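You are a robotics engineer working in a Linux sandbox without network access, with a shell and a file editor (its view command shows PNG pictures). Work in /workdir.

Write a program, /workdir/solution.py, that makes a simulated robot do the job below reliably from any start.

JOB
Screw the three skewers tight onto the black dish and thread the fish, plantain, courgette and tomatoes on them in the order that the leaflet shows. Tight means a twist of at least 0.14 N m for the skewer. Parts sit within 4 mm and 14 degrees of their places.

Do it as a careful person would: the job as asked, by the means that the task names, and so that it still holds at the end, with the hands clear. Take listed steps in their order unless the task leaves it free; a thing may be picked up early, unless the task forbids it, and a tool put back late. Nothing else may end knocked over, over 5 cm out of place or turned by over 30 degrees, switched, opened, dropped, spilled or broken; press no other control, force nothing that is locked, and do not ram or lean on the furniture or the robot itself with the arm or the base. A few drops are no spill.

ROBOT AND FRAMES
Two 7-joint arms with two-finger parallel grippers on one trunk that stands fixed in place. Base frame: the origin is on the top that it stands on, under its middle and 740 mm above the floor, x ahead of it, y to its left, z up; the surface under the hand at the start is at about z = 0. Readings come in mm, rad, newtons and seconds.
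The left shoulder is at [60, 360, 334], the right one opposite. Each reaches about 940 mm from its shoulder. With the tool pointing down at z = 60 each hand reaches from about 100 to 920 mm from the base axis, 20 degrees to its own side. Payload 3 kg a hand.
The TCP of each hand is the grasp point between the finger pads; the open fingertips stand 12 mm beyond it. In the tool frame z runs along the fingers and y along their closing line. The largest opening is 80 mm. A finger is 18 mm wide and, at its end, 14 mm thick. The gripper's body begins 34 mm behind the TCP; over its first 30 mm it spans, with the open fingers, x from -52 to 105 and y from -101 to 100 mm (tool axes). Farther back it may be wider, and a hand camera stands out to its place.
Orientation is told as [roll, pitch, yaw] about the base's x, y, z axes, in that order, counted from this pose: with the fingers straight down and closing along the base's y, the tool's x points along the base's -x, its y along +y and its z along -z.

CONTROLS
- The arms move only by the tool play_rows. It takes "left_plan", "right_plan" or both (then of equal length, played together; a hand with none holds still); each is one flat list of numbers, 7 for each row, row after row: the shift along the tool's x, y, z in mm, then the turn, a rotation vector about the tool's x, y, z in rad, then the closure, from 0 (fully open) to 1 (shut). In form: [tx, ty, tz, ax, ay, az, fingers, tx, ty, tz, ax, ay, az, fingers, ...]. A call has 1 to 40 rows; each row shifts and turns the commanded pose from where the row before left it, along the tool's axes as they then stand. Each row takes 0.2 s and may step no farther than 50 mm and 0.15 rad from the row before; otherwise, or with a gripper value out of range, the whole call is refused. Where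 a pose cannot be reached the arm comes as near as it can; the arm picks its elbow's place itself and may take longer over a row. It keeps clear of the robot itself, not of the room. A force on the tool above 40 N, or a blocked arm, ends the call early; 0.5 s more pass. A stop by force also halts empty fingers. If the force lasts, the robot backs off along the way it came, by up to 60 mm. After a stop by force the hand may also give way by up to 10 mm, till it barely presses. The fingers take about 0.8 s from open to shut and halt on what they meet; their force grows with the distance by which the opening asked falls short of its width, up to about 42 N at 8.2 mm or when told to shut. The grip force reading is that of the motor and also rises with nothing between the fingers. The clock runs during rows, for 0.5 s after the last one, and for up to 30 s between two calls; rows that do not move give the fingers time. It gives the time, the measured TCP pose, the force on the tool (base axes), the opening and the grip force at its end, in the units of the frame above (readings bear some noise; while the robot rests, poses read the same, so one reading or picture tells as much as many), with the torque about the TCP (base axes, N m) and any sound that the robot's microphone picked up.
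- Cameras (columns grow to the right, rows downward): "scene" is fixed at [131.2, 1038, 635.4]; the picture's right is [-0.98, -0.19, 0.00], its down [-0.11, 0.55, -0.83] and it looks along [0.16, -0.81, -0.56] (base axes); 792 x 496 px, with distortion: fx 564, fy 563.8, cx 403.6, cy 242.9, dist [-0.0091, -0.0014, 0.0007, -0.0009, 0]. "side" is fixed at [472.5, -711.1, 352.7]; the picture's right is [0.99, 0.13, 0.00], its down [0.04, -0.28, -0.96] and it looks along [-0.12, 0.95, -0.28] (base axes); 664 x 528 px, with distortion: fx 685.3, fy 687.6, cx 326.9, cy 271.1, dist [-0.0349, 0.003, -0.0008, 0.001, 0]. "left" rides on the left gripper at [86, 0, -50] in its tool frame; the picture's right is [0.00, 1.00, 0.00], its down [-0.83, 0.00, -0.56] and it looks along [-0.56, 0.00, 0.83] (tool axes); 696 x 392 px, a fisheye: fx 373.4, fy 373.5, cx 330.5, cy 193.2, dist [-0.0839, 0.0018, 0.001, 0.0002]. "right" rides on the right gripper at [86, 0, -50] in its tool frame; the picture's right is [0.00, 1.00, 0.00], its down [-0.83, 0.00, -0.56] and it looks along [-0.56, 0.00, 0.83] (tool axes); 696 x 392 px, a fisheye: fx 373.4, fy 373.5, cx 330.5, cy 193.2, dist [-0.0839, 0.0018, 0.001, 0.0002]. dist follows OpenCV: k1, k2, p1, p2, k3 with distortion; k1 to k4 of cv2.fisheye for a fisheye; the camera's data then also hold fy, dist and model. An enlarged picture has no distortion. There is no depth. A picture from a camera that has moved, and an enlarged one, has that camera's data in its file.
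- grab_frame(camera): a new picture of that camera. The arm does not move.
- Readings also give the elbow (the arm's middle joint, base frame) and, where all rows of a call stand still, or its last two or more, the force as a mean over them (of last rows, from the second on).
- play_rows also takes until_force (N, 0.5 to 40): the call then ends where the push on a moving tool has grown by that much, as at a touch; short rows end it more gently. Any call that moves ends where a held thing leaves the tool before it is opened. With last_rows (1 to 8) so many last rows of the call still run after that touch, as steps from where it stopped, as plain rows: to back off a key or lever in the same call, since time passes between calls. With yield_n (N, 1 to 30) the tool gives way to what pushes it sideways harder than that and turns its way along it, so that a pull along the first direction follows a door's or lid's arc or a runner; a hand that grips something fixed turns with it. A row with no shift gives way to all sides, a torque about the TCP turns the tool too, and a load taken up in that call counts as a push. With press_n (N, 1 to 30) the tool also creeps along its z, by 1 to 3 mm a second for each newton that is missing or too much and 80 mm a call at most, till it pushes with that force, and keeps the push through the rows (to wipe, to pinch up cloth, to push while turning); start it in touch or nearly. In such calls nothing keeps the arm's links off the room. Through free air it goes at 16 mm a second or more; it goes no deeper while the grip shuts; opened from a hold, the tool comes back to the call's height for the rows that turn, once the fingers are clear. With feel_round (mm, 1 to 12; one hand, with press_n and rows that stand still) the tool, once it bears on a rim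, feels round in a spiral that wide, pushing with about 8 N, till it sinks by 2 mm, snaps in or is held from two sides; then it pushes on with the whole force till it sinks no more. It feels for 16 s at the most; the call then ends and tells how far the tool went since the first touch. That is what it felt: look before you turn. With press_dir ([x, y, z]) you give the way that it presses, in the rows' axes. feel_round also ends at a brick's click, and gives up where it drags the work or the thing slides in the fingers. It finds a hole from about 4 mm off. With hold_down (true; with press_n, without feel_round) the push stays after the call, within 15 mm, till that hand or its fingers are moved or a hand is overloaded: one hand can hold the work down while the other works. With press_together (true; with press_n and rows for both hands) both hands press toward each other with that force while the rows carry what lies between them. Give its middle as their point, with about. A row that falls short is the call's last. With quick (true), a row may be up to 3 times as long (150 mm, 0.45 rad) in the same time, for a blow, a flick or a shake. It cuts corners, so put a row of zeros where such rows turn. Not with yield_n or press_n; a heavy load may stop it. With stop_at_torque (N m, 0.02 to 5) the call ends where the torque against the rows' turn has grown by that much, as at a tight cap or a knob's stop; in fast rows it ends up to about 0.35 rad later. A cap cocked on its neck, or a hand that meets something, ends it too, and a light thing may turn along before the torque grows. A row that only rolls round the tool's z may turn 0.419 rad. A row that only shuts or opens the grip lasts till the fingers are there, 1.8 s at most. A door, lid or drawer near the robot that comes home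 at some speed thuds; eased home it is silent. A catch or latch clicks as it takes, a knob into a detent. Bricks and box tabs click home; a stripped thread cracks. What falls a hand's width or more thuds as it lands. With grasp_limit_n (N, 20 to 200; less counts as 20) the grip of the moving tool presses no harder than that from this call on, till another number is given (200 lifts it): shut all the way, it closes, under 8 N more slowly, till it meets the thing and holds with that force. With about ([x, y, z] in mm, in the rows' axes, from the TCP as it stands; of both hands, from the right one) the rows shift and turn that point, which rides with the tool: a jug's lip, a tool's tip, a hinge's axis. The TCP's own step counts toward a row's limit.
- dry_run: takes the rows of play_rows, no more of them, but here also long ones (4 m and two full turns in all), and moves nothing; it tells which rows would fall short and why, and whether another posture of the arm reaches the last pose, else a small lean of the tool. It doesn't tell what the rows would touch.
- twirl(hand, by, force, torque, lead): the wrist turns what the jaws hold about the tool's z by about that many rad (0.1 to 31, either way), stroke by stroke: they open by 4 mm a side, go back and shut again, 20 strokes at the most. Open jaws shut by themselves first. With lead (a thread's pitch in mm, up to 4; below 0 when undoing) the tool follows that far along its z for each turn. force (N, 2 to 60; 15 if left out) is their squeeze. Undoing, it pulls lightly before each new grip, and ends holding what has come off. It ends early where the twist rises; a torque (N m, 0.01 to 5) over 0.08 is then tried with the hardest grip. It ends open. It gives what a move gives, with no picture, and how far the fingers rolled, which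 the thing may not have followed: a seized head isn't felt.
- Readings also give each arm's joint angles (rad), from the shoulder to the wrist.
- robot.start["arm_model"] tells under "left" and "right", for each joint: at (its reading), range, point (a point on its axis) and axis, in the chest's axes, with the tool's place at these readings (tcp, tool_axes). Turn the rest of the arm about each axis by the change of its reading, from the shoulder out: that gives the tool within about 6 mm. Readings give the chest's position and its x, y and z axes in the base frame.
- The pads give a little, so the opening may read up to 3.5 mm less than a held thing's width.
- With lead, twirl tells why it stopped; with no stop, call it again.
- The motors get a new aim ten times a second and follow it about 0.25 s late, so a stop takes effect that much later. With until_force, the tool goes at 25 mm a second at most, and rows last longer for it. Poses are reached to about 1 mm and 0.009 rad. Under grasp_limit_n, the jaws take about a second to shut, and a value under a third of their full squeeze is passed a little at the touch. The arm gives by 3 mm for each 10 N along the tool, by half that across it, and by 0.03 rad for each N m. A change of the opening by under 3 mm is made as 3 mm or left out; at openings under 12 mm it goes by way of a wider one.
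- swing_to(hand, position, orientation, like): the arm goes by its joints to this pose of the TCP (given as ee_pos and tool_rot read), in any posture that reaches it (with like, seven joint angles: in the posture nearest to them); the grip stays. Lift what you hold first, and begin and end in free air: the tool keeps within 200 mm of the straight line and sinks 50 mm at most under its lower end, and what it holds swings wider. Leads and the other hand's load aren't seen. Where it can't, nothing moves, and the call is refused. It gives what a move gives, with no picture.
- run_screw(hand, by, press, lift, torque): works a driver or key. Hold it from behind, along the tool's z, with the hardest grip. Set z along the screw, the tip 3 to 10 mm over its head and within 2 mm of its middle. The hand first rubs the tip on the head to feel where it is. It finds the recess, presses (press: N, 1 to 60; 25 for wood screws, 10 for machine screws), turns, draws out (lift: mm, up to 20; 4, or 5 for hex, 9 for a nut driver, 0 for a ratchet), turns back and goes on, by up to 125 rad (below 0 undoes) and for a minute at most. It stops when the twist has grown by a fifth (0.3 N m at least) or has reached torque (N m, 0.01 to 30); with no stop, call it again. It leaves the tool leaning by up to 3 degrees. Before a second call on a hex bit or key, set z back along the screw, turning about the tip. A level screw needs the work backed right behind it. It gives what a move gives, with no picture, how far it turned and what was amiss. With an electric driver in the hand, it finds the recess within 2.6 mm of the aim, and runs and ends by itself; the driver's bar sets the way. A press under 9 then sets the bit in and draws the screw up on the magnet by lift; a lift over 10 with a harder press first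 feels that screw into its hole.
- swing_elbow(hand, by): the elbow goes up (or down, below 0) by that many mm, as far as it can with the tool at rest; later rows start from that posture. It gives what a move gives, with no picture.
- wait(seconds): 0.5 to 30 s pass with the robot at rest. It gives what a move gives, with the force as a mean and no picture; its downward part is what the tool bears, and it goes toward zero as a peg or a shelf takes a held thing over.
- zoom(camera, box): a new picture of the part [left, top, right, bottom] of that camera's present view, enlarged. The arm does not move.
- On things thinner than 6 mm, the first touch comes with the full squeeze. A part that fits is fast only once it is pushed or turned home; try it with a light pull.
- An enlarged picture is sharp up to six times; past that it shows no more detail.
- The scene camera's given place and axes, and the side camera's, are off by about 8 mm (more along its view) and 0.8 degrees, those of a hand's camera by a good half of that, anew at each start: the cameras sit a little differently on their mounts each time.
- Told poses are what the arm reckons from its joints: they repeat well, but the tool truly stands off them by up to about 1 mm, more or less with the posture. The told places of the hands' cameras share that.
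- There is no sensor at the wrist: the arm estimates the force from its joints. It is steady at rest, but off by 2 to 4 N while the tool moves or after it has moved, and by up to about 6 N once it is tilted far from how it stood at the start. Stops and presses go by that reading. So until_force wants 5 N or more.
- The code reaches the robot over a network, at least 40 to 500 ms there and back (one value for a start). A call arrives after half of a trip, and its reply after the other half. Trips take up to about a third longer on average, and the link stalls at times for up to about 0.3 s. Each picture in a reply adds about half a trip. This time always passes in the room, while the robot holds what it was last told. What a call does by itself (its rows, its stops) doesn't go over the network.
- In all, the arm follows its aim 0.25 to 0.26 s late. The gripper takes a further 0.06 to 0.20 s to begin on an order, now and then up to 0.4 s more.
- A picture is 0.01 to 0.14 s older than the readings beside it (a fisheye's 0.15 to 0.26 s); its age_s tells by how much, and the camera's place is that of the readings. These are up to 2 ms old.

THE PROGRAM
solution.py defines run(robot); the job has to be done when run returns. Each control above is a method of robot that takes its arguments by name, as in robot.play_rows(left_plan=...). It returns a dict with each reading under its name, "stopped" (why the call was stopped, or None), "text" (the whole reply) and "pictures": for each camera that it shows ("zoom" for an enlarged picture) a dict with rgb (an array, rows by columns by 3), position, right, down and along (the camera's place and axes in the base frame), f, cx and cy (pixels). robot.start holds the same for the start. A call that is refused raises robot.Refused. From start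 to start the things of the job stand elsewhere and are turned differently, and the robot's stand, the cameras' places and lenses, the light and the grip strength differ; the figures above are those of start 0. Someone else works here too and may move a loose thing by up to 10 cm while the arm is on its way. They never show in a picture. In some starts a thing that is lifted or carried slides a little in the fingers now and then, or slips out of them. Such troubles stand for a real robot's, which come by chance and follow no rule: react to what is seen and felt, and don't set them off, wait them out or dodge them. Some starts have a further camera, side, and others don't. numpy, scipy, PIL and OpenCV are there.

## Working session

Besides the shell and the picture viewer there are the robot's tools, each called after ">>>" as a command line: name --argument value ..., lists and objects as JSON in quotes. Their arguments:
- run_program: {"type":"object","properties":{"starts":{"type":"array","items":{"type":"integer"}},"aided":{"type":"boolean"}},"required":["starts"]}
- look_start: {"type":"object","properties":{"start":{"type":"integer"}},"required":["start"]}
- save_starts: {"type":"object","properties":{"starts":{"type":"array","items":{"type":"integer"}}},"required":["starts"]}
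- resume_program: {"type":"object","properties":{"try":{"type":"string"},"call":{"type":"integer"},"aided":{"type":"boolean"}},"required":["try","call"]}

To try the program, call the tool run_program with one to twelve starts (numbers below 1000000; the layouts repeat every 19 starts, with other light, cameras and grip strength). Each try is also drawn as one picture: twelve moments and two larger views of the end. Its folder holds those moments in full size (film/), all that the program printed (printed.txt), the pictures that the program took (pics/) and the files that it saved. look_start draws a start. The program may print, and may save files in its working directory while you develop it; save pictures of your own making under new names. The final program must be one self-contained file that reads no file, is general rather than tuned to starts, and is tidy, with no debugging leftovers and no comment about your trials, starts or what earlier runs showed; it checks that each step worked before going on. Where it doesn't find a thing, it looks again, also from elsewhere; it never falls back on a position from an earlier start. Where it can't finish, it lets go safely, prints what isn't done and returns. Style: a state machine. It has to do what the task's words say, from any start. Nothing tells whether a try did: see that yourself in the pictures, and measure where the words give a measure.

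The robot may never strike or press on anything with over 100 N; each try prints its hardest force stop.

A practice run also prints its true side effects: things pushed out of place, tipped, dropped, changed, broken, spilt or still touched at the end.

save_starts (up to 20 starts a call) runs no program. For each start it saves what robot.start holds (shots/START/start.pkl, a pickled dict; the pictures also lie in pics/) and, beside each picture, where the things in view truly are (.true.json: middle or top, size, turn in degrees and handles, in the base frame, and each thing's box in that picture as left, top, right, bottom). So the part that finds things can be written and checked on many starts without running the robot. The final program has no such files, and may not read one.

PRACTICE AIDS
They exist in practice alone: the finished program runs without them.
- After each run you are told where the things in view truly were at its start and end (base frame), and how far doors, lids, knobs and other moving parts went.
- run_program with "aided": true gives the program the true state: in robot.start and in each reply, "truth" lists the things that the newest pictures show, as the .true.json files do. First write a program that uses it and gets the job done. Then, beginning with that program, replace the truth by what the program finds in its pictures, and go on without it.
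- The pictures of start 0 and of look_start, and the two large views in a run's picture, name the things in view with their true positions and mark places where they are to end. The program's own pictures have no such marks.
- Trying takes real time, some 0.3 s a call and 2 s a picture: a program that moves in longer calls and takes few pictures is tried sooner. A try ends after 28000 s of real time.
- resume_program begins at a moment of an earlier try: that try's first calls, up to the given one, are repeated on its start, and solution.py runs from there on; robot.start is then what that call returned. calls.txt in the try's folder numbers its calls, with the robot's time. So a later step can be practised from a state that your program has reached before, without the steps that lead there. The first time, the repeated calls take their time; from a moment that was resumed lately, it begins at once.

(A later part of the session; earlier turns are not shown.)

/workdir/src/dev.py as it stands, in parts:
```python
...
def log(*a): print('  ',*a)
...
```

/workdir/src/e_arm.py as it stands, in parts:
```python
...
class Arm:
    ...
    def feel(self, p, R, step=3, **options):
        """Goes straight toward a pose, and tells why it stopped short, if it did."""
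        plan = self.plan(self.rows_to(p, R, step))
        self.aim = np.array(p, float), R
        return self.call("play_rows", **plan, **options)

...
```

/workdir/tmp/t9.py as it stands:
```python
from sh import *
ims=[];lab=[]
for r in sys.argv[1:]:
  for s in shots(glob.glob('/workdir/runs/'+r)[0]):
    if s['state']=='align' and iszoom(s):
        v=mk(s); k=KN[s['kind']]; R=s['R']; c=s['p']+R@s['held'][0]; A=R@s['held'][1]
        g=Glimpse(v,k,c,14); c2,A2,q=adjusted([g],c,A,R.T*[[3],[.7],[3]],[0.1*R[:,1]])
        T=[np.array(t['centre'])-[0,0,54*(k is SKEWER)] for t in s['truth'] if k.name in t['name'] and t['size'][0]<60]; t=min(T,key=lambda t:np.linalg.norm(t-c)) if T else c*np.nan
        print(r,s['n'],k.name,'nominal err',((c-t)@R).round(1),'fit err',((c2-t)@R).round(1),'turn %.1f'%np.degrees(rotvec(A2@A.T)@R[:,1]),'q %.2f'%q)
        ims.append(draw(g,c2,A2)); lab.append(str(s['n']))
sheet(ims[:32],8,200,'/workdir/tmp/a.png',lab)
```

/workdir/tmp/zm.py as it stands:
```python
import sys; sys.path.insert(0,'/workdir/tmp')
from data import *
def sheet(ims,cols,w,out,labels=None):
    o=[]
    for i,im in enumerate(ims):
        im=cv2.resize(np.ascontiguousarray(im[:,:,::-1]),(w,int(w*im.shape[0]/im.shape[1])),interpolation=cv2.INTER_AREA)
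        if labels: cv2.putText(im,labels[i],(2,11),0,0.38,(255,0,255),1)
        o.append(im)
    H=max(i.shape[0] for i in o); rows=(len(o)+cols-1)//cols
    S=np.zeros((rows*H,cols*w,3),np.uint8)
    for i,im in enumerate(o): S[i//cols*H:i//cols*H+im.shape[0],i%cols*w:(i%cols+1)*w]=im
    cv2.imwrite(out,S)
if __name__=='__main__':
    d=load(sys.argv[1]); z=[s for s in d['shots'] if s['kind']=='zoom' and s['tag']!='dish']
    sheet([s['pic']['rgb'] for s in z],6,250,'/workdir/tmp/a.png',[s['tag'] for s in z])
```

>>> run_program --starts '[0,21]' --aided true

```text
start 0: the program ran to its end; ended at 1293 s after 653 calls; force stops 0; side effects: none; picture: runs/017_start0/film.png
truly, at the start (base frame, mm): skewer dish middle [351.0, 189.0, 15.0], turned -87.0 degrees; plantain slice middle [210.0, 182.0, 11.0], turned -20.0 degrees; fish chunk middle [332.0, 566.0, 25.0], turned -36.0 degrees; courgette slice middle [547.0, -142.0, 9.0], turned 56.0 degrees; cherry tomato middle [177.0, -16.0, 14.0], turned -35.0 degrees; courgette slice middle [250.0, -138.0, 9.0], turned 88.0 degrees; cherry tomato middle [476.0, 126.0, 14.0], turned -15.0 degrees; plantain slice middle [180.0, 246.0, 11.0], turned 16.0 degrees; fish chunk middle [225.0, 442.0, 25.0], turned -53.0 degrees; fish chunk middle [210.0, 583.0, 25.0], turned -78.0 degrees; courgette slice middle [516.0, 60.0, 9.0], turned 60.0 degrees; cherry tomato middle [455.0, 185.0, 14.0], turned 117.0 degrees; plantain slice middle [388.0, 398.0, 23.0], turned -11.0 degrees; skewer middle [321.0, -184.0, 85.0], turned -85.0 degrees; skewer middle [396.0, -178.0, 85.0], turned -85.0 degrees; skewer middle [471.0, -172.0, 85.0], turned -85.0 degrees
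truly, at the end (base frame, mm): skewer dish middle [349.0, 194.0, 15.0], turned -87.0 degrees; plantain slice middle [210.0, 182.0, 11.0], turned -20.0 degrees; fish chunk middle [240.0, 60.0, 13.0], turned -148.0 degrees; courgette slice middle [347.0, 206.0, 45.0], turned 99.0 degrees; cherry tomato middle [177.0, -16.0, 14.0], turned -35.0 degrees; courgette slice middle [250.0, -138.0, 9.0], turned 88.0 degrees; cherry tomato middle [476.0, 126.0, 14.0], turned -15.0 degrees; plantain slice middle [180.0, 246.0, 11.0], turned 16.0 degrees; fish chunk middle [225.0, 442.0, 25.0], turned -53.0 degrees; fish chunk middle [210.0, 583.0, 25.0], turned -78.0 degrees; courgette slice middle [516.0, 60.0, 9.0], turned 60.0 degrees; cherry tomato middle [455.0, 185.0, 14.0], turned 117.0 degrees; plantain slice middle [388.0, 398.0, 23.0], turned -11.0 degrees; skewer middle [348.0, 206.0, 91.0], turned -34.0 degrees; skewer middle [344.0, 281.0, 91.0], turned 75.0 degrees; skewer middle [352.0, 131.0, 91.0], turned -50.0 degrees
carry: stopped (left hand): the held thing left the tool; the commanded pose is now the measured one
tighten: the nut does not resist
thread: the fish does not go over the tip
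thread: the fish does not go over the tip
thread: the fish does not go over the tip
thread: the fish does not go over the tip
thread: the fish does not go over the tip
thread: the fish does not go over the tip
thread: the fish does not go over the tip
thread: the fish does not go over the tip
thread: the fish does not go over the tip
thread: the fish does not go over the tip
thread: the fish does not go over the tip
thread: the fish does not go over the tip
Not done: skewer 1 lacks plantain, fish, courgette, tomato.
Not done: skewer 2 lacks tomato, plantain, fish.
Not done: skewer 3 lacks fish, courgette, tomato, plantain.

start 21: the program ran to its end; ended at 1472 s after 858 calls; force stops 0; side effects: grill tomato0 broken; grill tomato2 broken; picture: runs/017_start21/film.png
truly, at the start (base frame, mm): skewer dish middle [355.0, -92.0, 15.0], turned -89.0 degrees; plantain slice middle [459.0, 296.0, 11.0], turned 58.0 degrees; fish chunk middle [329.0, 205.0, 25.0], turned -153.0 degrees; courgette slice middle [427.0, -544.0, 9.0], turned 116.0 degrees; cherry tomato middle [487.0, -375.0, 26.0], turned 80.0 degrees; courgette slice middle [186.0, -401.0, 9.0], turned -113.0 degrees; cherry tomato middle [498.0, -488.0, 14.0], turned -172.0 degrees; plantain slice middle [526.0, -137.0, 11.0], turned 52.0 degrees; fish chunk middle [481.0, 37.0, 17.0], turned 20.0 degrees; fish chunk middle [456.0, -81.0, 13.0], turned 154.0 degrees; courgette slice middle [227.0, -103.0, 9.0], turned 160.0 degrees; cherry tomato middle [503.0, -230.0, 14.0], turned 117.0 degrees; plantain slice middle [228.0, -18.0, 11.0], turned -52.0 degrees; skewer middle [285.0, -455.0, 85.0], turned -99.0 degrees; skewer middle [359.0, -467.0, 85.0], turned -99.0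 degrees; skewer middle [433.0, -479.0, 85.0], turned -99.0 degrees
truly, at the end (base frame, mm): skewer dish middle [353.0, -87.0, 15.0], turned -89.0 degrees; plantain slice middle [459.0, 296.0, 11.0], turned 58.0 degrees; fish chunk middle [329.0, 205.0, 25.0], turned -153.0 degrees; courgette slice middle [353.0, -74.0, 45.0], turned -109.0 degrees; cherry tomato middle [353.0, -75.0, 67.0], turned 130.0 degrees; courgette slice middle [186.0, -401.0, 9.0], turned -113.0 degrees; cherry tomato middle [498.0, -488.0, 14.0], turned -172.0 degrees; plantain slice middle [353.0, -74.0, 92.0], turned -19.0 degrees; fish chunk middle [353.0, 0.0, 70.0], turned -90.0 degrees; fish chunk middle [353.0, -149.0, 49.0], turned -87.0 degrees; courgette slice middle [353.0, -149.0, 70.0], turned 98.0 degrees; cherry tomato middle [528.0, -32.0, 14.0], turned 166.0 degrees; plantain slice middle [352.0, 0.0, 47.0], turned -89.0 degrees; skewer middle [354.0, -150.0, 91.0], turned -70.0 degrees; skewer middle [352.0, 0.0, 91.0], turned -37.0 degrees; skewer middle [353.0, -75.0, 91.0], turned -21.0 degrees
tighten: the nut does not resist
thread: the fish does not go over the tip
thread: the fish does not go over the tip
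thread: the fish does not go over the tip
thread: the tomato does not go over the tip
thread: the tomato does not go over the tip
thread: the tomato does not go over the tip
thread: the tomato does not go over the tip
thread: the tomato does not go over the tip
thread: the tomato does not go over the tip
thread: the tomato does not go over the tip
thread: the tomato does not go over the tip
thread: the tomato does not go over the tip
Not done: skewer 1 lacks courgette, tomato.
Not done: skewer 2 lacks fish.
Not done: skewer 3 lacks tomato, plantain.
```

```bash
cd /workdir; f(){ sed -e 's/stopped in row \([0-9]*\) ([a-z]* hand): the force on the tool changed.*/TOUCH\1/; s/stopped in row \([0-9]*\) ([a-z]* hand): the torque grew.*/TORQUE\1/; s/array//g; s/play_rows //' $1 | cut -c1-190; }; f runs/017_start0/log.txt | grep -n "" | sed -n '20,175p' | grep -v "choose\|resting\|dish \[" | cut -d: -f2-
```

```text
== #82 t=126 cpu=5 recover left ('skewer', ([ 321., -182.,   30.]), 1)
== #84 t=128 cpu=5 survey left ('skewer', ([ 321., -182.,   30.]), 1)
   [('skew', 368, -86), ('skew', 396, -176), ('skew', 470, -171), ('fish', 222, 440), ('fish', 332, 567), ('fish', 207, 584), ('plan', 388, 401), ('plan', 210, 183), ('plan', 180, 247), ('co
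== #110 t=163 cpu=7 locate right ('skewer', ([368., -86.,  30.]), 1)
== #118 t=173 cpu=8 pick right ('skewer', ([367., -85.,  30.]), 1)
   descent right [367. -85. 133.] yaw 45 lean 0 roll 0 (([  0. ,   0. , 102.5]), ([ 0.,  0., -1.]))
   pick skewer [366.5 -85.9  30.5] d [-0.6 -0.7  0. ] tilt 0 yaw 0 q 0.73 || err [-1.5  0.1 -0.5] tilt 0 yaw -50.0
   #124 {'until_force': 8} [366.7, -85.0, 133.2] F [-1.9, -1.1, 1.0] Tz 0.03 op 25.5 0.1  
   #125 {'grasp_limit_n': 200} [366.6, -85.0, 133.1] F [-2.1, -1.1, 0.9] Tz 0.04 op 4.9 42.8  
== #127 t=188 cpu=8 carry right ('skewer', ([367., -85.,  30.]), 1)
   descent right [350. 202. 139.] yaw 62 lean 0 roll 0 (([  0. ,   0. , 102.5]), ([ 0.,  0., -1.]))
== #128 t=190 cpu=8 align right ('skewer', ([367., -85.,  30.]), 1)
   check_held skewer [347.8 200.3 232.9] d [-1.9 -2.1  5.2] tilt 1 yaw 17 q 0.69 || err [-2.2 -2.7  4.9] tilt 0 yaw -34.0
   check_held skewer [347.8 200.8  61.9] d [-1.7 -0.9  3.3] tilt 1 yaw 17 q 0.92 || err [-2.2 -1.2  2.9] tilt 0 yaw -34.0
== #136 t=197 cpu=8 seat right ('skewer', ([367., -85.,  30.]), 1)
   #137 {'until_force': 6} [349.6, 202.3, 141.9] F [-1.5, -1.9, 0.7] Tz 0.03 op 4.9 42.8 TOUCH12
== #137 t=200 cpu=8 screw right 
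   #138 twirl {} [349.7, 202.2, 138.3] F [-0.1, -1.3, -0.3] Tz 0.06 op 11.9 0.1  fingers rolled: 17.977 | strokes: 7
   TRUTH twirl [([351.0, 190.0, 15.0], -88.0, 0), ([350.0, 202.0, 91.0], 15.0, 0)]
   #140 twirl {} [350.3, 202.4, 138.3] F [-2.0, 0.6, 1.8] Tz 0.17 op 11.9 0.0  fingers rolled: 4.014 | strokes: 3
   TRUTH twirl [([351.0, 190.0, 15.0], -88.0, 0), ([350.0, 202.0, 91.0], -14.0, 0)]
== #144 t=293 cpu=9 tighten right 
   descent right [350. 203.  37.] yaw -87 lean 40 roll 7 None
   #150 {'until_force': 8} [349.4, 202.0, 37.9] F [-1.4, -0.9, -0.9] Tz -0.01 op 40.0 0.1  
   #151 {'grasp_limit_n': 32} [349.2, 202.2, 38.2] F [-0.3, 0.0, 0.7] Tz -0.02 op 24.6 28.9  
   #152 {'stop_at_torque': 0.18} [349.1, 202.3, 38.2] F [-0.6, -1.2, 3.3] Tz 0.0 op 24.6 29.2  
   #156 {'grasp_limit_n': 32} [349.0, 201.9, 37.9] F [-0.4, 0.4, 0.7] Tz 0.02 op 25.2 27.9  
   #157 {'stop_at_torque': 0.18} [349.2, 202.5, 38.0] F [1.4, -1.2, 1.7] Tz 0.05 op 24.9 26.4  
   #161 {'grasp_limit_n': 32} [348.9, 201.6, 38.2] F [-2.2, -1.7, 2.6] Tz -0.12 op 25.2 27.5  
   #162 {'stop_at_torque': 0.18} [349.2, 202.2, 38.2] F [-0.2, 0.3, 2.2] Tz -0.17 op 24.9 27.0  
tighten: the nut does not resist
== #167 t=339 cpu=9 recover right 
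== #168 t=340 cpu=9 survey right 
   [('skew', 396, -178), ('skew', 470, -172), ('fish', 334, 570), ('fish', 222, 443), ('fish', 206, 586), ('plan', 388, 397), ('plan', 210, 182), ('plan', 179, 247), ('cour', 546, -142), ('c
== #194 t=375 cpu=11 screw left 
   descent right [350. 203. 142.] yaw 60 lean 0 roll 0 None
   #201 {'until_force': 8} [349.4, 202.1, 142.2] F [-1.5, -1.0, 0.4] Tz 0.07 op 39.7 0.0  
   #202 {'grasp_limit_n': 200} [349.6, 202.3, 142.3] F [-0.6, -1.7, -0.5] Tz 0.1 op 4.9 42.3  
   #203 twirl {} [349.7, 201.6, 142.6] F [-0.8, -1.4, -1.3] Tz -0.06 op 11.9 0.0  fingers rolled: 17.802 | strokes: 7
   TRUTH twirl [([350.0, 190.0, 15.0], -88.0, 0), ([350.0, 202.0, 91.0], -34.0, 0)]
   #205 twirl {} [349.2, 201.2, 143.0] F [-1.3, -0.8, -1.0] Tz 0.1 op 11.9 0.0  fingers rolled: 4.189 | strokes: 3
   TRUTH twirl [([350.0, 190.0, 15.0], -88.0, 0), ([349.0, 202.0, 91.0], -34.0, 0)]
== #209 t=501 cpu=11 tighten right 
   descent right [349. 203.  37.] yaw -88 lean 40 roll 7 None
   #215 {'until_force': 8} [348.7, 202.2, 38.2] F [-1.1, -1.4, -1.6] Tz 0.02 op 40.0 0.1  
   #216 {'grasp_limit_n': 32} [348.2, 202.2, 38.2] F [-3.6, -1.6, 0.0] Tz 0.09 op 25.2 27.5  
   #217 {'stop_at_torque': 0.18} [348.6, 202.6, 38.3] F [-3.6, 3.0, 2.1] Tz -0.13 op 24.9 26.3  
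   #221 {'grasp_limit_n': 32} [348.3, 201.7, 38.2] F [-5.9, -0.2, 2.5] Tz -0.17 op 25.2 27.6  
   #222 {'stop_at_torque': 0.18} [348.6, 201.1, 38.5] F [-3.9, -0.2, 1.2] Tz -0.2 op 25.2 27.5 TORQUE3
   TRUTH tighten [([350.0, 190.0, 15.0], -88.0, 0), ([350.0, 202.0, 91.0], -34.0, 0)]
== #229 t=542 cpu=12 locate left ('skewer', ([ 396., -178.,   30.]), 0)
== #237 t=554 cpu=12 pick left ('skewer', ([ 396., -176.,   30.]), 0)
   descent left [ 396. -176.  133.] yaw 165 lean 15 roll 0 (([-26.5,   0. ,  99. ]), ([ 0.26,  0.  , -0.97]))
   pick skewer [ 396.8 -177.    30.5] d [ 1.2 -1.2  0. ] tilt 0 yaw 0 q 0.62 || err [ 0.8  0.  -0.5] tilt 0 yaw -86.0
   #243 {'until_force': 8} [394.9, -175.8, 133.1] F [1.1, 0.1, -0.4] Tz -0.06 op 25.8 0.1  
   #244 {'grasp_limit_n': 200} [394.9, -175.8, 133.0] F [0.3, -0.8, -0.3] Tz -0.04 op 4.9 41.6  
== #246 t=570 cpu=13 carry left ('skewer', ([ 396., -176.,   30.]), 0)
   descent left [346. 276. 139.] yaw -43 lean 15 roll 0 (([-26.5,   0. ,  99. ]), ([ 0.26,  0.  , -0.97]))
== #247 t=574 cpu=13 align left ('skewer', ([ 396., -176.,   30.]), 0)
   check_held skewer [343.2 280.1 230.4] d [-2.7  4.   2.9] tilt 2 yaw 152 q 0.71 || err [-1.8  3.1  2.4] tilt 0 yaw 66.0
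   check_held skewer [343.6 280.3  60.3] d [-2.1  3.5  1.3] tilt 3 yaw 152 q 0.90 || err [-0.4  2.3  1.3] tilt 0 yaw 66.0
== #255 t=580 cpu=13 seat left ('skewer', ([ 396., -176.,   30.]), 0)
   #256 {'until_force': 6} [346.5, 276.8, 142.1] F [1.3, -1.1, 1.2] Tz 0.02 op 4.9 42.1 TOUCH11
== #259 t=587 cpu=13 screw left 
   descent right [347. 277. 142.] yaw 60 lean 0 roll 0 None
   #265 {'until_force': 8} [344.2, 276.4, 141.9] F [-1.8, -0.7, 0.3] Tz 0.17 op 39.7 0.0  
   #266 {'grasp_limit_n': 200} [344.1, 276.5, 141.9] F [-2.6, 0.1, 0.7] Tz 0.14 op 4.9 42.0  
   #267 twirl {} [344.7, 277.8, 138.4] F [-3.5, 0.2, -0.4] Tz 0.02 op 11.9 0.0  fingers rolled: 17.453 | strokes: 7
   TRUTH twirl [([345.0, 278.0, 91.0], 150.0, 0)]
   #269 twirl {} [344.4, 276.8, 138.7] F [-1.7, -0.5, 1.0] Tz 0.04 op 11.9 0.0  fingers rolled: 4.538 | strokes: 3
   TRUTH twirl [([344.0, 278.0, 91.0], 87.0, 0)]
== #273 t=699 cpu=13 tighten right 
   descent right [344. 277.  37.] yaw 18 lean 40 roll 7 None
   #279 {'until_force': 8} [344.7, 276.0, 38.1] F [0.7, 0.3, -1.2] Tz -0.04 op 40.0 0.1  
   #280 {'grasp_limit_n': 32} [344.4, 276.5, 38.2] F [0.1, 1.3, -1.2] Tz -0.17 op 24.9 28.1  
   #281 {'stop_at_torque': 0.18} [343.8, 276.5, 38.4] F [0.0, 0.5, -1.4] Tz -0.16 op 24.6 27.1 TORQUE4
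   TRUTH tighten [([345.0, 277.0, 91.0], 76.0, 0)]
== #287 t=725 cpu=14 locate right ('skewer', ([ 470., -172.,   30.]), 2)
== #296 t=736 cpu=14 pick right ('skewer', ([ 470., -170.,   30.]), 2)
   descent right [ 470. -170.  133.] yaw 30 lean 0 roll 0 (([  0. ,   0. , 102.5]), ([ 0.,  0., -1.]))
   pick skewer [ 469.5 -170.5   30.5] d [-0.6 -0.3  0. ] tilt 0 yaw 0 q 0.83 || err [-1.5  0.5 -0.5] tilt 0 yaw -86.0
   #302 {'until_force': 8} [470.2, -169.9, 133.0] F [-1.2, 0.9, 2.5] Tz 0.02 op 25.5 0.1  
   #303 {'grasp_limit_n': 200} [470.1, -170.1, 132.7] F [-1.3, 0.7, 2.6] Tz 0.02 op 4.9 41.8  
== #305 t=752 cpu=14 carry right ('skewer', ([ 470., -170.,   30.]), 2)
   descent right [352. 129. 139.] yaw 63 lean 0 roll 0 (([  0. ,   0. , 102.5]), ([ 0.,  0., -1.]))
== #306 t=754 cpu=14 align right ('skewer', ([ 470., -170.,   30.]), 2)
   check_held skewer [349.5 124.9 233.6] d [-2.9 -2.6  5.7] tilt 3 yaw 33 q 0.71 || err [-2.5 -3.1  5.6] tilt 0 yaw -53.0
   check_held skewer [349.6 128.1  62.7] d [-1.9 -1.2  4.1] tilt 2 yaw 33 q 0.92 || err [-2.4 -1.9  3.7] tilt 0 yaw -54.0
== #314 t=762 cpu=15 seat right ('skewer', ([ 470., -170.,   30.]), 2)
   #315 {'until_force': 6} [352.1, 129.5, 141.7] F [-1.3, -0.5, 0.4] Tz -0.02 op 4.9 41.5 TOUCH12
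== #315 t=765 cpu=15 screw right 
   #316 twirl {} [351.8, 128.8, 138.8] F [-0.8, 0.9, -1.4] Tz 0.05 op 11.9 0.0  fingers rolled: 18.151 | strokes: 7
   TRUTH twirl [([352.0, 129.0, 91.0], -11.0, 0)]
   #318 twirl {} [351.6, 128.3, 139.0] F [-2.9, 0.2, 0.3] Tz 0.07 op 11.9 0.1  fingers rolled: 3.84 | strokes: 3
   TRUTH twirl [([352.0, 129.0, 91.0], -33.0, 0)]
== #322 t=862 cpu=15 tighten right 
   descent right [351. 130.  37.] yaw -72 lean 40 roll 7 None
   #328 {'until_force': 8} [351.9, 131.4, 38.4] F [-1.7, -1.1, -0.2] Tz -0.12 op 40.0 0.0  
   #329 {'grasp_limit_n': 32} [351.2, 131.2, 38.1] F [-3.7, 0.5, 0.5] Tz -0.14 op 24.6 29.3  
   #330 {'stop_at_torque': 0.18} [351.7, 131.1, 38.3] F [-2.5, -0.3, 4.6] Tz -0.31 op 24.4 29.1 TORQUE8
   TRUTH tighten [([353.0, 129.0, 91.0], -49.0, 0)]
== #336 t=888 cpu=15 locate right ('courgette', ([ 546., -142.,   20.]), 1)
   fit 2 [ 547.6 -141.     9. ] tilt 2 yaw 104 q 0.83 || err [0.6 1.  0. ] tilt 0 yaw 56.0
== #345 t=898 cpu=15 pick right ('courgette', ([ 547., -141.,    8.]), 1)
   descent right [ 547. -141.   14.] yaw 14 lean 0 roll 0 (([0., 0., 6.]), ([ 0.,  0., -1.]))
   pick courgette [ 546.6 -140.6    8.5] d [-0.8  0.4  0. ] tilt 0 yaw 104 q 0.70 || err [-0.4  1.4 -0.5] tilt 0 yaw 56.0
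   #351 {'until_force': 8} [548.0, -141.7, 14.3] F [-1.3, 0.8, -0.1] Tz 0.12 op 58.6 0.0  
   #352 {'grasp_limit_n': 20} [547.9, -141.7, 14.4] F [-1.2, 0.8, -0.1] Tz 0.14 op 41.8 17.0  
== #354 t=916 cpu=16 carry right ('courgette', ([ 547., -141.,    8.]), 1)
   descent right [348. 204. 134.] yaw 63 lean 0 roll 0 (([0., 0., 6.]), ([ 0.,  0., -1.]))
== #355 t=918 cpu=16 align right ('courgette', ([ 547., -141.,    8.]), 1)
   check_held courgette [346.9 205.4 228.5] d [-1.4  1.1 -0.5] tilt 4 yaw 153 q 0.67 || err [-1.1  2.4 -0.5] tilt 0 yaw 99.0
   check_held courgette [346.7 205.4 183. ] d [-1.   1.2 -0.5] tilt 5 yaw 153 q 0.65 || err [-0.3  2.4  0. ] tilt 0 yaw 100.0
== #363 t=923 cpu=16 thread right ('courgette', ([ 547., -141.,    8.]), 1)
   #364 {'until_force': 6} [348.0, 204.7, 134.3] F [-1.1, -0.6, 0.1] Tz 0.16 op 41.2 18.6  
   #365 {} [348.0, 204.7, 134.3] F [-1.3, -0.6, 0.3] Tz 0.16 op 57.1 0.1  heard: thud
== #367 t=932 cpu=16 inspect right ('courgette', ([ 547., -141.,    8.]), 1)
   inspect courgette [345.8 202.9  49.9] d [-1.9 -2.1  4.9] tilt 0 yaw -91 q 0.92 || err [-2.2 -1.1  4.9] tilt 0 yaw 99.0
   TRUTH inspect [([349.0, 192.0, 15.0], -87.0, 0), ([348.0, 204.0, 45.0], 99.0, 0), ([349.0, 204.0, 91.0], -34.0, 0)]
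== #372 t=939 cpu=17 locate left ('fish', ([334., 570.,  20.]), 2)
   fit 2 [331.4 568.   24.1] tilt 5 yaw 145 q 0.83 || err [-0.6  2.  -0.9] tilt 0 yaw -36.0
   fit 3 [332.3 567.4  25.3] tilt 6 yaw 55 q 0.79 || err [0.3 1.4 0.3] tilt 0 yaw -36.0
== #385 t=955 cpu=17 pick left ('fish', ([332., 567.,  24.]), 2)
   descent left [332. 567.  30.] yaw 54 lean 0 roll 0 (([0., 0., 6.]), ([ 0.,  0., -1.]))
   pick fish [331.5 567.6  24.5] d [-0.2  0.4  0. ] tilt 0 yaw -36 q 0.68 || err [-0.5  1.6 -0.5] tilt 0 yaw -36.0
   #391 {'until_force': 8} [331.6, 567.0, 30.0] F [0.0, -0.8, 0.7] Tz -0.05 op 48.1 0.0  
   #392 {'grasp_limit_n': 20} [331.7, 567.1, 30.1] F [0.1, -0.7, 1.2] Tz -0.04 op 30.2 18.0  
== #394 t=974 cpu=18 carry left ('fish', ([332., 567.,  24.]), 2)
```

```bash
cd /workdir; cat > tmp/lg <<'E'
#!/bin/bash
# lg run from to : log between call numbers
awk -v a=$2 -v b=$3 '/^== #/{n=substr($2,2)+0} n>=a && n<=b' /workdir/runs/$1/log.txt | sed -e 's/stopped in row \([0-9]*\) ([a-z]* hand): the force on the tool changed[^|]*/TOUCH\1/; s/stopped in row \([0-9]*\) ([a-z]* hand): the torque grew.*/TORQUE\1/; s/array//g; s/play_rows //; s/  */ /g; s/\[ /[/g; s/ cpu=[0-9]*//; s/until_force/uf/; s/grasp_limit_n/lim/' | grep -v "choose\|resting" | cut -c1-170
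E
chmod +x tmp/lg; tmp/lg 017_start0 60 82; tmp/lg 017_start0 394 425; echo; tmp/lg 017_start21 60 2000 | grep "TRUTH\|TORQUE\|tomato\|uf': 6\|lim': 20\|held" | grep -v "^==\|check_held sk" | head -75
```

```text
== #64 t=97 locate left ('skewer', ([321., -182., 30.]), 1)
== #72 t=106 pick left ('skewer', ([321., -182., 30.]), 1)
 descent left [321. -182. 133.] yaw 165 lean 15 roll 0 (([-26.5, 0. , 99. ]), ([0.26, 0. , -0.97]))
 pick skewer [321.9 -183.7 30.5] d [0.7 -1.5 0. ] tilt 0 yaw 0 q 0.67 || err [0.9 0.3 -0.5] tilt 0 yaw -85.0
 #78 {'uf': 8} [321.2, -182.2, 133.3] F [-0.1, 0.5, 0.7] Tz 0.13 op 25.8 0.1 
 #79 {'lim': 200} [321.1, -182.3, 133.3] F [0.1, -0.2, 0.5] Tz 0.07 op 4.9 42.0 
== #81 t=123 carry left ('skewer', ([321., -182., 30.]), 1)
 #82 swing_to {} [370.5, -75.4, 337.3] F [0.9, 0.1, 0.2] Tz -0.06 op 0.0 32.0 stopped (left hand): the held thing left the tool; the commanded pose is now the measured on
carry: stopped (left hand): the held thing left the tool; the commanded pose is now the measured one
== #82 t=126 recover left ('skewer', ([321., -182., 30.]), 1)
== #394 t=974 carry left ('fish', ([332., 567., 24.]), 2)
 descent left [352. 132. 134.] yaw 3 lean 0 roll 0 (([0., 0., 6.]), ([0., 0., -1.]))
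== #395 t=977 align left ('fish', ([332., 567., 24.]), 2)
 dish [348.37 205.27 4.77] d [0.69 0.3 0. ] q 0.75
 check_held fish [355.1 131.1 224.8] d [3.8 -0.2 -4.4] tilt 21 yaw -87 q 0.17 || err [4.1 0.1 -4.2] tilt 0 yaw -87.0
 dish [348.51 205.67 4.77] d [0.14 0.39 -0. ] q 0.77
 check_held fish [360.2 131.7 201. ] d [8.7 0.2 13.5] tilt 17 yaw -87 q 0.93 || err [9.2 -0.3 13. ] tilt 0 yaw -87.0
== #403 t=982 thread left ('fish', ([332., 567., 24.]), 2)
 #404 {'uf': 6} [352.6, 131.0, 173.8] F [0.7, -2.3, 0.3] Tz -0.09 op 29.3 19.2 TOUCH9
thread: the fish does not go over the tip
== #404 t=985 recover left ('fish', ([332., 567., 24.]), 2)
== #407 t=988 carry left ('fish', ([332., 567., 24.]), 2)
 descent left [352. 132. 134.] yaw 3 lean 0 roll 0 (([0., 0., 6.]), ([0., 0., -1.]))
== #408 t=989 align left ('fish', ([332., 567., 24.]), 2)
 dish [348.34 205.24 4.77] d [-0.18 -0.43 -0. ] q 0.79
 check_held fish [361.1 132.2 241.9] d [8.8 0.4 13.5] tilt 17 yaw -87 q 0.93 || err [9.1 0.2 12.9] tilt 0 yaw -87.0
 dish [348.55 205.37 4.77] d [0.22 0.14 -0. ] q 0.78
 check_held fish [360.8 132.4 201. ] d [8.8 0.3 13.4] tilt 17 yaw -87 q 0.93 || err [8.8 0.4 13. ] tilt 0 yaw -87.0
== #416 t=995 thread left ('fish', ([332., 567., 24.]), 2)
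 #417 {'uf': 6} [352.8, 131.1, 173.8] F [0.5, -2.3, 1.8] Tz -0.1 op 29.3 17.8 TOUCH9
thread: the fish does not go over the tip
== #417 t=998 recover left ('fish', ([332., 567., 24.]), 2)
== #420 t=1001 carry left ('fish', ([332., 567., 24.]), 2)
 descent left [353. 132. 134.] yaw 3 lean 0 roll 0 (([0., 0., 6.]), ([0., 0., -1.]))
== #421 t=1002 align left ('fish', ([332., 567., 24.]), 2)
 dish [348.12 205.25 4.77] d [-0.43 -0.13 -0. ] q 0.75
 check_held fish [360.7 132.8 242.4] d [8.7 0.2 13.4] tilt 17 yaw -87 q 0.93 || err [8.7 -0.2 13.4] tilt 0 yaw -87.0
 dish [348.09 205.52 4.77] d [-0.03 0.27 0. ] q 0.81
 check_held fish [359.4 131.7 201.2] d [8.2 0.2 13.5] tilt 17 yaw -87 q 0.90 || err [8.4 -0.3 13.2] tilt 0 yaw -87.0

 #82 {'lim': 200} [432.7, -478.3, 133.3] F [-0.5, -0.1, -0.2] Tz 0.12 op 5.0 24.1 
 #94 {'uf': 6} [354.6, -79.5, 141.9] F [-1.3, -1.2, -2.1] Tz 0.09 op 5.0 24.1 TOUCH12
 TRUTH twirl [([356.0, -91.0, 15.0], -89.0, 0), ([355.0, -79.0, 91.0], 58.0, 0)]
 TRUTH twirl [([355.0, -90.0, 15.0], -89.0, 0), ([355.0, -78.0, 91.0], -2.0, 0)]
 #114 {'stop_at_torque': 0.18} [354.4, -78.1, 38.0] F [0.0, 0.8, 1.1] Tz 0.05 op 25.2 23.7 TORQUE3
 TRUTH tighten [([355.0, -90.0, 15.0], -89.0, 0), ([355.0, -78.0, 91.0], -20.0, 0)]
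 #136 {'lim': 200} [359.1, -467.5, 133.5] F [-1.0, -0.4, -1.4] Tz 0.16 op 5.0 24.2 
 #148 {'uf': 6} [353.4, -3.7, 142.5] F [-1.0, 1.6, -2.5] Tz 0.13 op 4.8 24.2 TOUCH11
 #157 {'lim': 200} [352.7, -4.5, 142.2] F [-1.6, 0.1, 0.6] Tz 0.08 op 4.8 24.1 
 TRUTH twirl [([354.0, -3.0, 91.0], 56.0, 0)]
 TRUTH twirl [([353.0, -3.0, 91.0], -15.0, 0)]
 #221 {'lim': 200} [351.9, -4.5, 142.3] F [1.6, 0.1, 0.1] Tz 0.09 op 4.8 24.1 
 TRUTH twirl [([351.0, -4.0, 91.0], -35.0, 0)]
 TRUTH twirl [([351.0, -3.0, 91.0], -35.0, 0)]
 #246 {'stop_at_torque': 0.18} [350.3, -3.7, 38.6] F [-1.2, 1.1, 1.0] Tz -0.12 op 25.0 24.3 TORQUE4
 TRUTH tighten [([353.0, -3.0, 91.0], -37.0, 0)]
 #268 {'lim': 200} [284.4, -455.4, 133.0] F [-1.7, 0.7, -0.2] Tz -0.01 op 5.0 23.4 
 #280 {'uf': 6} [355.5, -150.3, 149.9] F [-0.5, -0.8, -0.9] Tz 0.04 op 5.0 23.7 TOUCH9
 #281 {'press_n': 6} [353.7, -152.5, 142.1] F [0.1, 2.8, 0.0] Tz 0.19 op 5.0 23.8 stopped in row 1 (right hand): it sank and bears again, or is held from two sides; the c
 #290 {'lim': 200} [354.0, -151.1, 141.8] F [1.0, -2.4, -0.5] Tz 0.07 op 4.8 24.1 
 TRUTH twirl [([354.0, -151.0, 91.0], 9.0, 0)]
 TRUTH twirl [([353.0, -152.0, 91.0], -49.0, 0)]
 #310 {'stop_at_torque': 0.18} [352.1, -149.5, 38.1] F [-1.0, -0.6, 0.3] Tz -0.12 op 24.7 23.8 TORQUE4
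 TRUTH tighten [([354.0, -151.0, 91.0], -70.0, 0)]
 #332 {'lim': 20} [227.6, -17.5, 16.2] F [-1.3, -0.9, -1.2] Tz 0.08 op 38.4 19.0 
 check_held plantain [347.9 -3. 229.9] d [-2.8 -0.4 1. ] tilt 0 yaw -17 q 0.98 || err [-2.1 0. 0.9] tilt 0 yaw -89.0
 check_held plantain [348.2 -3. 186.6] d [-2.8 -0.7 1.4] tilt 0 yaw -17 q 0.98 || err [-2.8 0. 0.6] tilt 0 yaw -89.0
 #344 {'uf': 6} [352.0, -1.6, 134.4] F [1.1, 3.5, 0.0] Tz 0.15 op 38.4 18.3 
 TRUTH inspect [([352.0, -1.0, 47.0], -88.0, 0), ([352.0, -1.0, 91.0], -37.0, 0)]
 #367 {'lim': 20} [426.3, -543.0, 14.6] F [-0.3, 1.1, -0.5] Tz 0.07 op 39.6 17.9 
 check_held courgette [351.7 -74.4 228.7] d [-1. 0.9 0.1] tilt 1 yaw 136 q 0.89 || err [-1.3 0.6 -0.3] tilt 0 yaw -107.0
 check_held courgette [351.9 -74.2 183.3] d [-0.8 0.9 -0. ] tilt 0 yaw 136 q 0.91 || err [-1.1 -0.2 0.3] tilt 0 yaw -107.0
 #379 {'uf': 6} [352.8, -75.6, 134.6] F [-0.6, 0.2, -0.8] Tz 0.12 op 39.6 17.8 
 TRUTH inspect [([354.0, -88.0, 15.0], -89.0, 0), ([354.0, -75.0, 45.0], -109.0, 0), ([353.0, -76.0, 91.0], -21.0, 0)]
 #406 {'lim': 20} [455.1, -80.4, 18.4] F [0.8, 0.6, -0.2] Tz 0.12 op 31.2 18.4 
 check_held fish [351.9 -149.8 231. ] d [-1.6 -0.9 1.8] tilt 0 yaw -90 q 0.52 || err [-2.1 -1.8 2. ] tilt 0 yaw -90.0
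 check_held fish [352. -148.9 187.9] d [-0.8 0.5 0.6] tilt 1 yaw -89 q 0.69 || err [-1. -0.9 -0.1] tilt 0 yaw -90.0
 #418 {'uf': 6} [353.9, -150.3, 171.9] F [-1.4, -0.2, -0.7] Tz 0.07 op 31.2 18.5 TOUCH9
 check_held fish [351.8 -152.1 234.3] d [-1.5 -2.6 4.9] tilt 5 yaw -89 q 0.49 || err [-1.2 -4.1 4.3] tilt 0 yaw -90.0
 check_held fish [352.2 -149. 187.8] d [-1.1 0.4 0.5] tilt 1 yaw -89 q 0.70 || err [-0.8 -1. 0.8] tilt 0 yaw -90.0
 #431 {'uf': 6} [353.4, -150.4, 170.6] F [-0.8, 1.9, 0.0] Tz 0.17 op 31.2 17.6 TOUCH9
 check_held fish [351.5 -153.5 235.7] d [-1.5 -4. 6.9] tilt 8 yaw -89 q 0.49 || err [-1.5 -5.5 6.7] tilt 0 yaw -90.0
 check_held fish [352.1 -148.6 188.1] d [-1.1 0.7 0.7] tilt 1 yaw -89 q 0.81 || err [-0.9 -0.6 0.1] tilt 0 yaw -90.0
 #444 {'uf': 6} [353.7, -150.4, 171.8] F [2.1, -3.5, -1.2] Tz 0.11 op 31.2 17.4 TOUCH9
 #450 {'uf': 6} [528.1, -31.9, 18.3] F [-0.3, -0.6, 0.2] Tz 0.07 op 31.2 18.7 TOUCH12
 #473 {'lim': 20} [528.3, -33.9, 18.5] F [0.3, -0.4, 0.6] Tz 0.1 op 31.2 17.9 
 check_held fish [351.2 -151.4 229.9] d [-1.6 -1.9 1. ] tilt 0 yaw -89 q 0.56 || err [-1.8 -1.4 0.9] tilt 0 yaw -90.0
 check_held fish [352.2 -149.8 188. ] d [-1.2 -1.2 0.6] tilt 1 yaw -89 q 0.72 || err [-0.8 -0.8 0. ] tilt 0 yaw -90.0
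 #485 {'uf': 6} [353.5, -149.2, 133.4] F [2.1, -1.1, -0.3] Tz 0.12 op 31.0 17.9 
 TRUTH inspect [([354.0, -151.0, 49.0], -87.0, 0), ([354.0, -151.0, 91.0], -70.0, 0)]
 #516 {'lim': 20} [478.3, 36.5, 26.9] F [-1.1, -0.2, -0.4] Tz -0.15 op 30.7 17.9 
 #521 {'uf': 6} [532.7, -38.6, 22.7] F [-3.5, -1.4, 3.9] Tz -0.04 op 30.7 17.9 
 #544 {'lim': 20} [530.1, -36.9, 15.5] F [1.2, 0.9, 0.3] Tz -0.02 op 31.4 18.4 
 check_held fish [349.4 -2.8 233.4] d [-1.2 -0.6 1.3] tilt 4 yaw -89 q 0.92 || err [-1.6 -1.8 1.4] tilt 0 yaw -90.0
 check_held fish [350.3 -2.8 188.9] d [-1.1 -0.3 1.2] tilt 3 yaw -89 q 0.97 || err [-1.7 -1.8 0.9] tilt 0 yaw -89.0
 #556 {'uf': 6} [351.5, -2.1, 133.6] F [-0.2, -1.0, -1.6] Tz 0.16 op 31.4 18.4 
 TRUTH inspect [([353.0, 0.0, 70.0], -90.0, 0), ([352.0, 0.0, 47.0], -88.0, 0), ([352.0, -1.0, 91.0], -37.0, 0)]
 pick tomato [484.4 -374.4 26. ] d [-0.1 0.1 0. ] tilt 0 yaw 1 q 0.91 || err [-1.6 0.6 0. ] tilt 0 yaw 80.0
 #579 {'lim': 20} [484.6, -374.1, 27.9] F [-1.4, 1.4, -1.0] Tz 0.2 op 28.1 18.0 
 check_held tomato [358.1 -68.8 227.2] d [5.3 6.7 -5.7] tilt 10 yaw 46 q 0.76 || err [4.1 5.2 -5.8] tilt 0 yaw 124.0
 check_held tomato [357.7 -68.3 182.9] d [5.5 7.3 -6.1] tilt 1 yaw 46 q 0.72 || err [3.7 5.7 -6.1] tilt 0 yaw 124.0
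 #591 {'uf': 6} [352.7, -76.1, 165.2] F [0.0, -3.8, -3.0] Tz 0.1 op 26.4 17.9 TOUCH11
thread: the tomato does not go over the tip
 check_held tomato [358.3 -67.9 226.8] d [5.9 7.7 -6.6] tilt 6 yaw 46 q 0.66 || err [4.3 6.1 -7.2] tilt 1 yaw 124.0
 check_held tomato [357.9 -67.6 182.4] d [5.8 7.6 -6.4] tilt 1 yaw 46 q 0.67 || err [3.9 6.4 -6.6] tilt 1 yaw 124.0
 #604 {'uf': 6} [352.4, -76.1, 158.8] F [-1.1, 0.5, 0.4] Tz 0.05 op 25.4 15.6 TOUCH13
 inspect tomato [354.3 -73.3 59.7] d [2. 1.9 -7.8] tilt 0 yaw -90 q 0.62 || err [1.3 1.7 -7.3] tilt 0 yaw 130.0
 TRUTH inspect [([353.0, -88.0, 15.0], -89.0, 0), ([354.0, -75.0, 45.0], -109.0, 0), ([353.0, -75.0, 67.0], 130.0, 0), ([353.0, -75.0, 91.0], -21.0, 0)]
 #627 {'lim': 20} [226.2, -102.6, 17.4] F [-1.3, 0.4, -0.9] Tz 0.17 op 41.3 16.8 
 check_held courgette [352.7 -147.7 226.4] d [-0.9 1.1 0.9] tilt 0 yaw 46 q 0.91 || err [-1.3 1.3 0.4] tilt 0 yaw 101.0
 check_held courgette [352. -147.7 184.2] d [-0.9 1.1 0.8] tilt 0 yaw 46 q 0.91 || err [-1. 1.3 0.2] tilt 0 yaw 101.0
 #639 {'uf': 6} [353.8, -149.8, 164.2] F [-0.2, -1.5, -0.6] Tz 0.01 op 41.3 16.7 TOUCH11
 TRUTH inspect [([354.0, -150.0, 49.0], -87.0, 0), ([354.0, -150.0, 70.0], 98.0, 0), ([354.0, -150.0, 91.0], -70.0, 0)]
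 #662 {'lim': 20} [525.9, -136.4, 16.5] F [-1.3, 0.4, -0.3] Tz 0.21 op 39.4 18.6 
 check_held plantain [350.8 -73. 230. ] d [-1.3 2.3 1. ] tilt 0 yaw 55 q 0.83 || err [-1.2 2. 1. ] tilt 0 yaw -18.0
```

```bash
cd /workdir; export OMP_NUM_THREADS=1; python tmp/t9.py 017_start0 017_start21 | grep -v skewer | awk 'NR%2==0' | head -40; python tmp/sh.py 6 260 017_start0:356-371 017_start0:396-412
```

```text
017_start0 362 courgette nominal err [-1.4 -0.1 -0.5] fit err [-2.   1.4 -0. ] turn -5.0 q 0.65
017_start0 402 fish nominal err [-0.5 -0.5  0.5] fit err [ -9.2  -0.8 -13. ] turn 17.6 q 0.93
017_start0 415 fish nominal err [-0.   0.   0.4] fit err [ -8.8  -0.1 -13. ] turn 17.3 q 0.93
017_start0 428 fish nominal err [-0.2 -0.5  0.3] fit err [ -8.4  -0.7 -13.2] turn 16.6 q 0.90
017_start0 473 fish nominal err [ 0.7  0.5 -0.2] fit err [ 2.4 -0.5  7.7] turn 16.4 q 0.15
017_start0 486 fish nominal err [0.9 0.2 0.3] fit err [ 0.8 -0.7  7.3] turn 20.9 q 0.15
017_start0 499 fish nominal err [ 0.8  0.1 -0.1] fit err [ 0.  -1.1  6.3] turn 20.5 q 0.14
017_start0 544 fish nominal err [ 0.5  0.4 -0.3] fit err [ -8.2   0.2 -13.8] turn 17.2 q 0.93
017_start0 557 fish nominal err [ 1.1 -0.   0.2] fit err [ 2.3 -0.4  7.9] turn 18.7 q 0.15
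017_start0 570 fish nominal err [ 0.8 -0.3  0.2] fit err [ -7.7  -0.7 -13.2] turn 17.3 q 0.93
017_start0 615 fish nominal err [ 0.3 -0.3 -0.4] fit err [ 2.  -0.3  2.3] turn -4.2 q 0.15
017_start0 628 fish nominal err [-0.   0.4 -0.4] fit err [-0.4 -0.3  6. ] turn 20.0 q 0.15
017_start0 641 fish nominal err [ 0.6  0.  -0. ] fit err [11.1  0.1 11.3] turn 17.1 q 0.76
017_start21 342 plantain nominal err [-0.3  0.6  0.8] fit err [ 2.5  1.3 -0.5] turn 0.2 q 0.98
017_start21 377 courgette nominal err [ 1.  -0.6 -0.3] fit err [ 0.9  0.6 -0.3] turn -0.3 q 0.91
017_start21 416 fish nominal err [1.3 0.2 1.1] fit err [0.9 1.  0.3] turn 0.9 q 0.69
017_start21 429 fish nominal err [ 1.4 -0.3  0.1] fit err [ 1.1  0.8 -0.5] turn 0.8 q 0.70
017_start21 442 fish nominal err [ 1.2 -0.2  0.9] fit err [0.6 0.9 0. ] turn 0.8 q 0.81
017_start21 483 fish nominal err [-0.5 -0.4  0.5] fit err [0.8 0.9 0.2] turn 0.9 q 0.72
017_start21 554 fish nominal err [1.5 0.6 0.3] fit err [ 1.7  1.7 -0.9] turn 3.1 q 0.97
017_start21 589 tomato nominal err [ 2.4  0.2 -0. ] fit err [-6.7  1.3  6.1] turn -0.8 q 0.72
017_start21 602 tomato nominal err [2.2 0.5 0.2] fit err [-7.3  1.6  6.6] turn -1.0 q 0.67
017_start21 637 courgette nominal err [0.  0.1 0.6] fit err [1.5 0.7 0.2] turn 0.3 q 0.91
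017_start21 672 plantain nominal err [ 0.  -0.4  0.8] fit err [ 2.5  0.5 -0.2] turn 0.0 q 0.99
017_start21 707 tomato nominal err [ 0.6 -0.1  0.2] fit err [-4.7  1.   5.5] turn -5.2 q 0.86
017_start21 720 tomato nominal err [-0.2  0.5 -0.5] fit err [-6.1  1.4  5.4] turn -5.1 q 0.81
017_start21 733 tomato nominal err [-0.1  0.4  0. ] fit err [-6.   1.2  5.4] turn -6.6 q 0.82
017_start21 770 tomato nominal err [ 1.1  0.4 -0.4] fit err [-7.   1.2  6.1] turn -3.0 q 0.81
017_start21 783 tomato nominal err [ 1.4  0.2 -0.1] fit err [-5.5  0.9  5.6] turn -7.2 q 0.83
017_start21 796 tomato nominal err [1.1 0.3 0. ] fit err [-5.6  1.4  5.6] turn -9.7 q 0.81
017_start21 833 tomato nominal err [0.7 0.5 0.1] fit err [-6.7  1.1  6.4] turn -8.8 q 0.80
017_start21 846 tomato nominal err [0.  0.1 0.6] fit err [-6.6  0.9  5.9] turn -1.5 q 0.82
```

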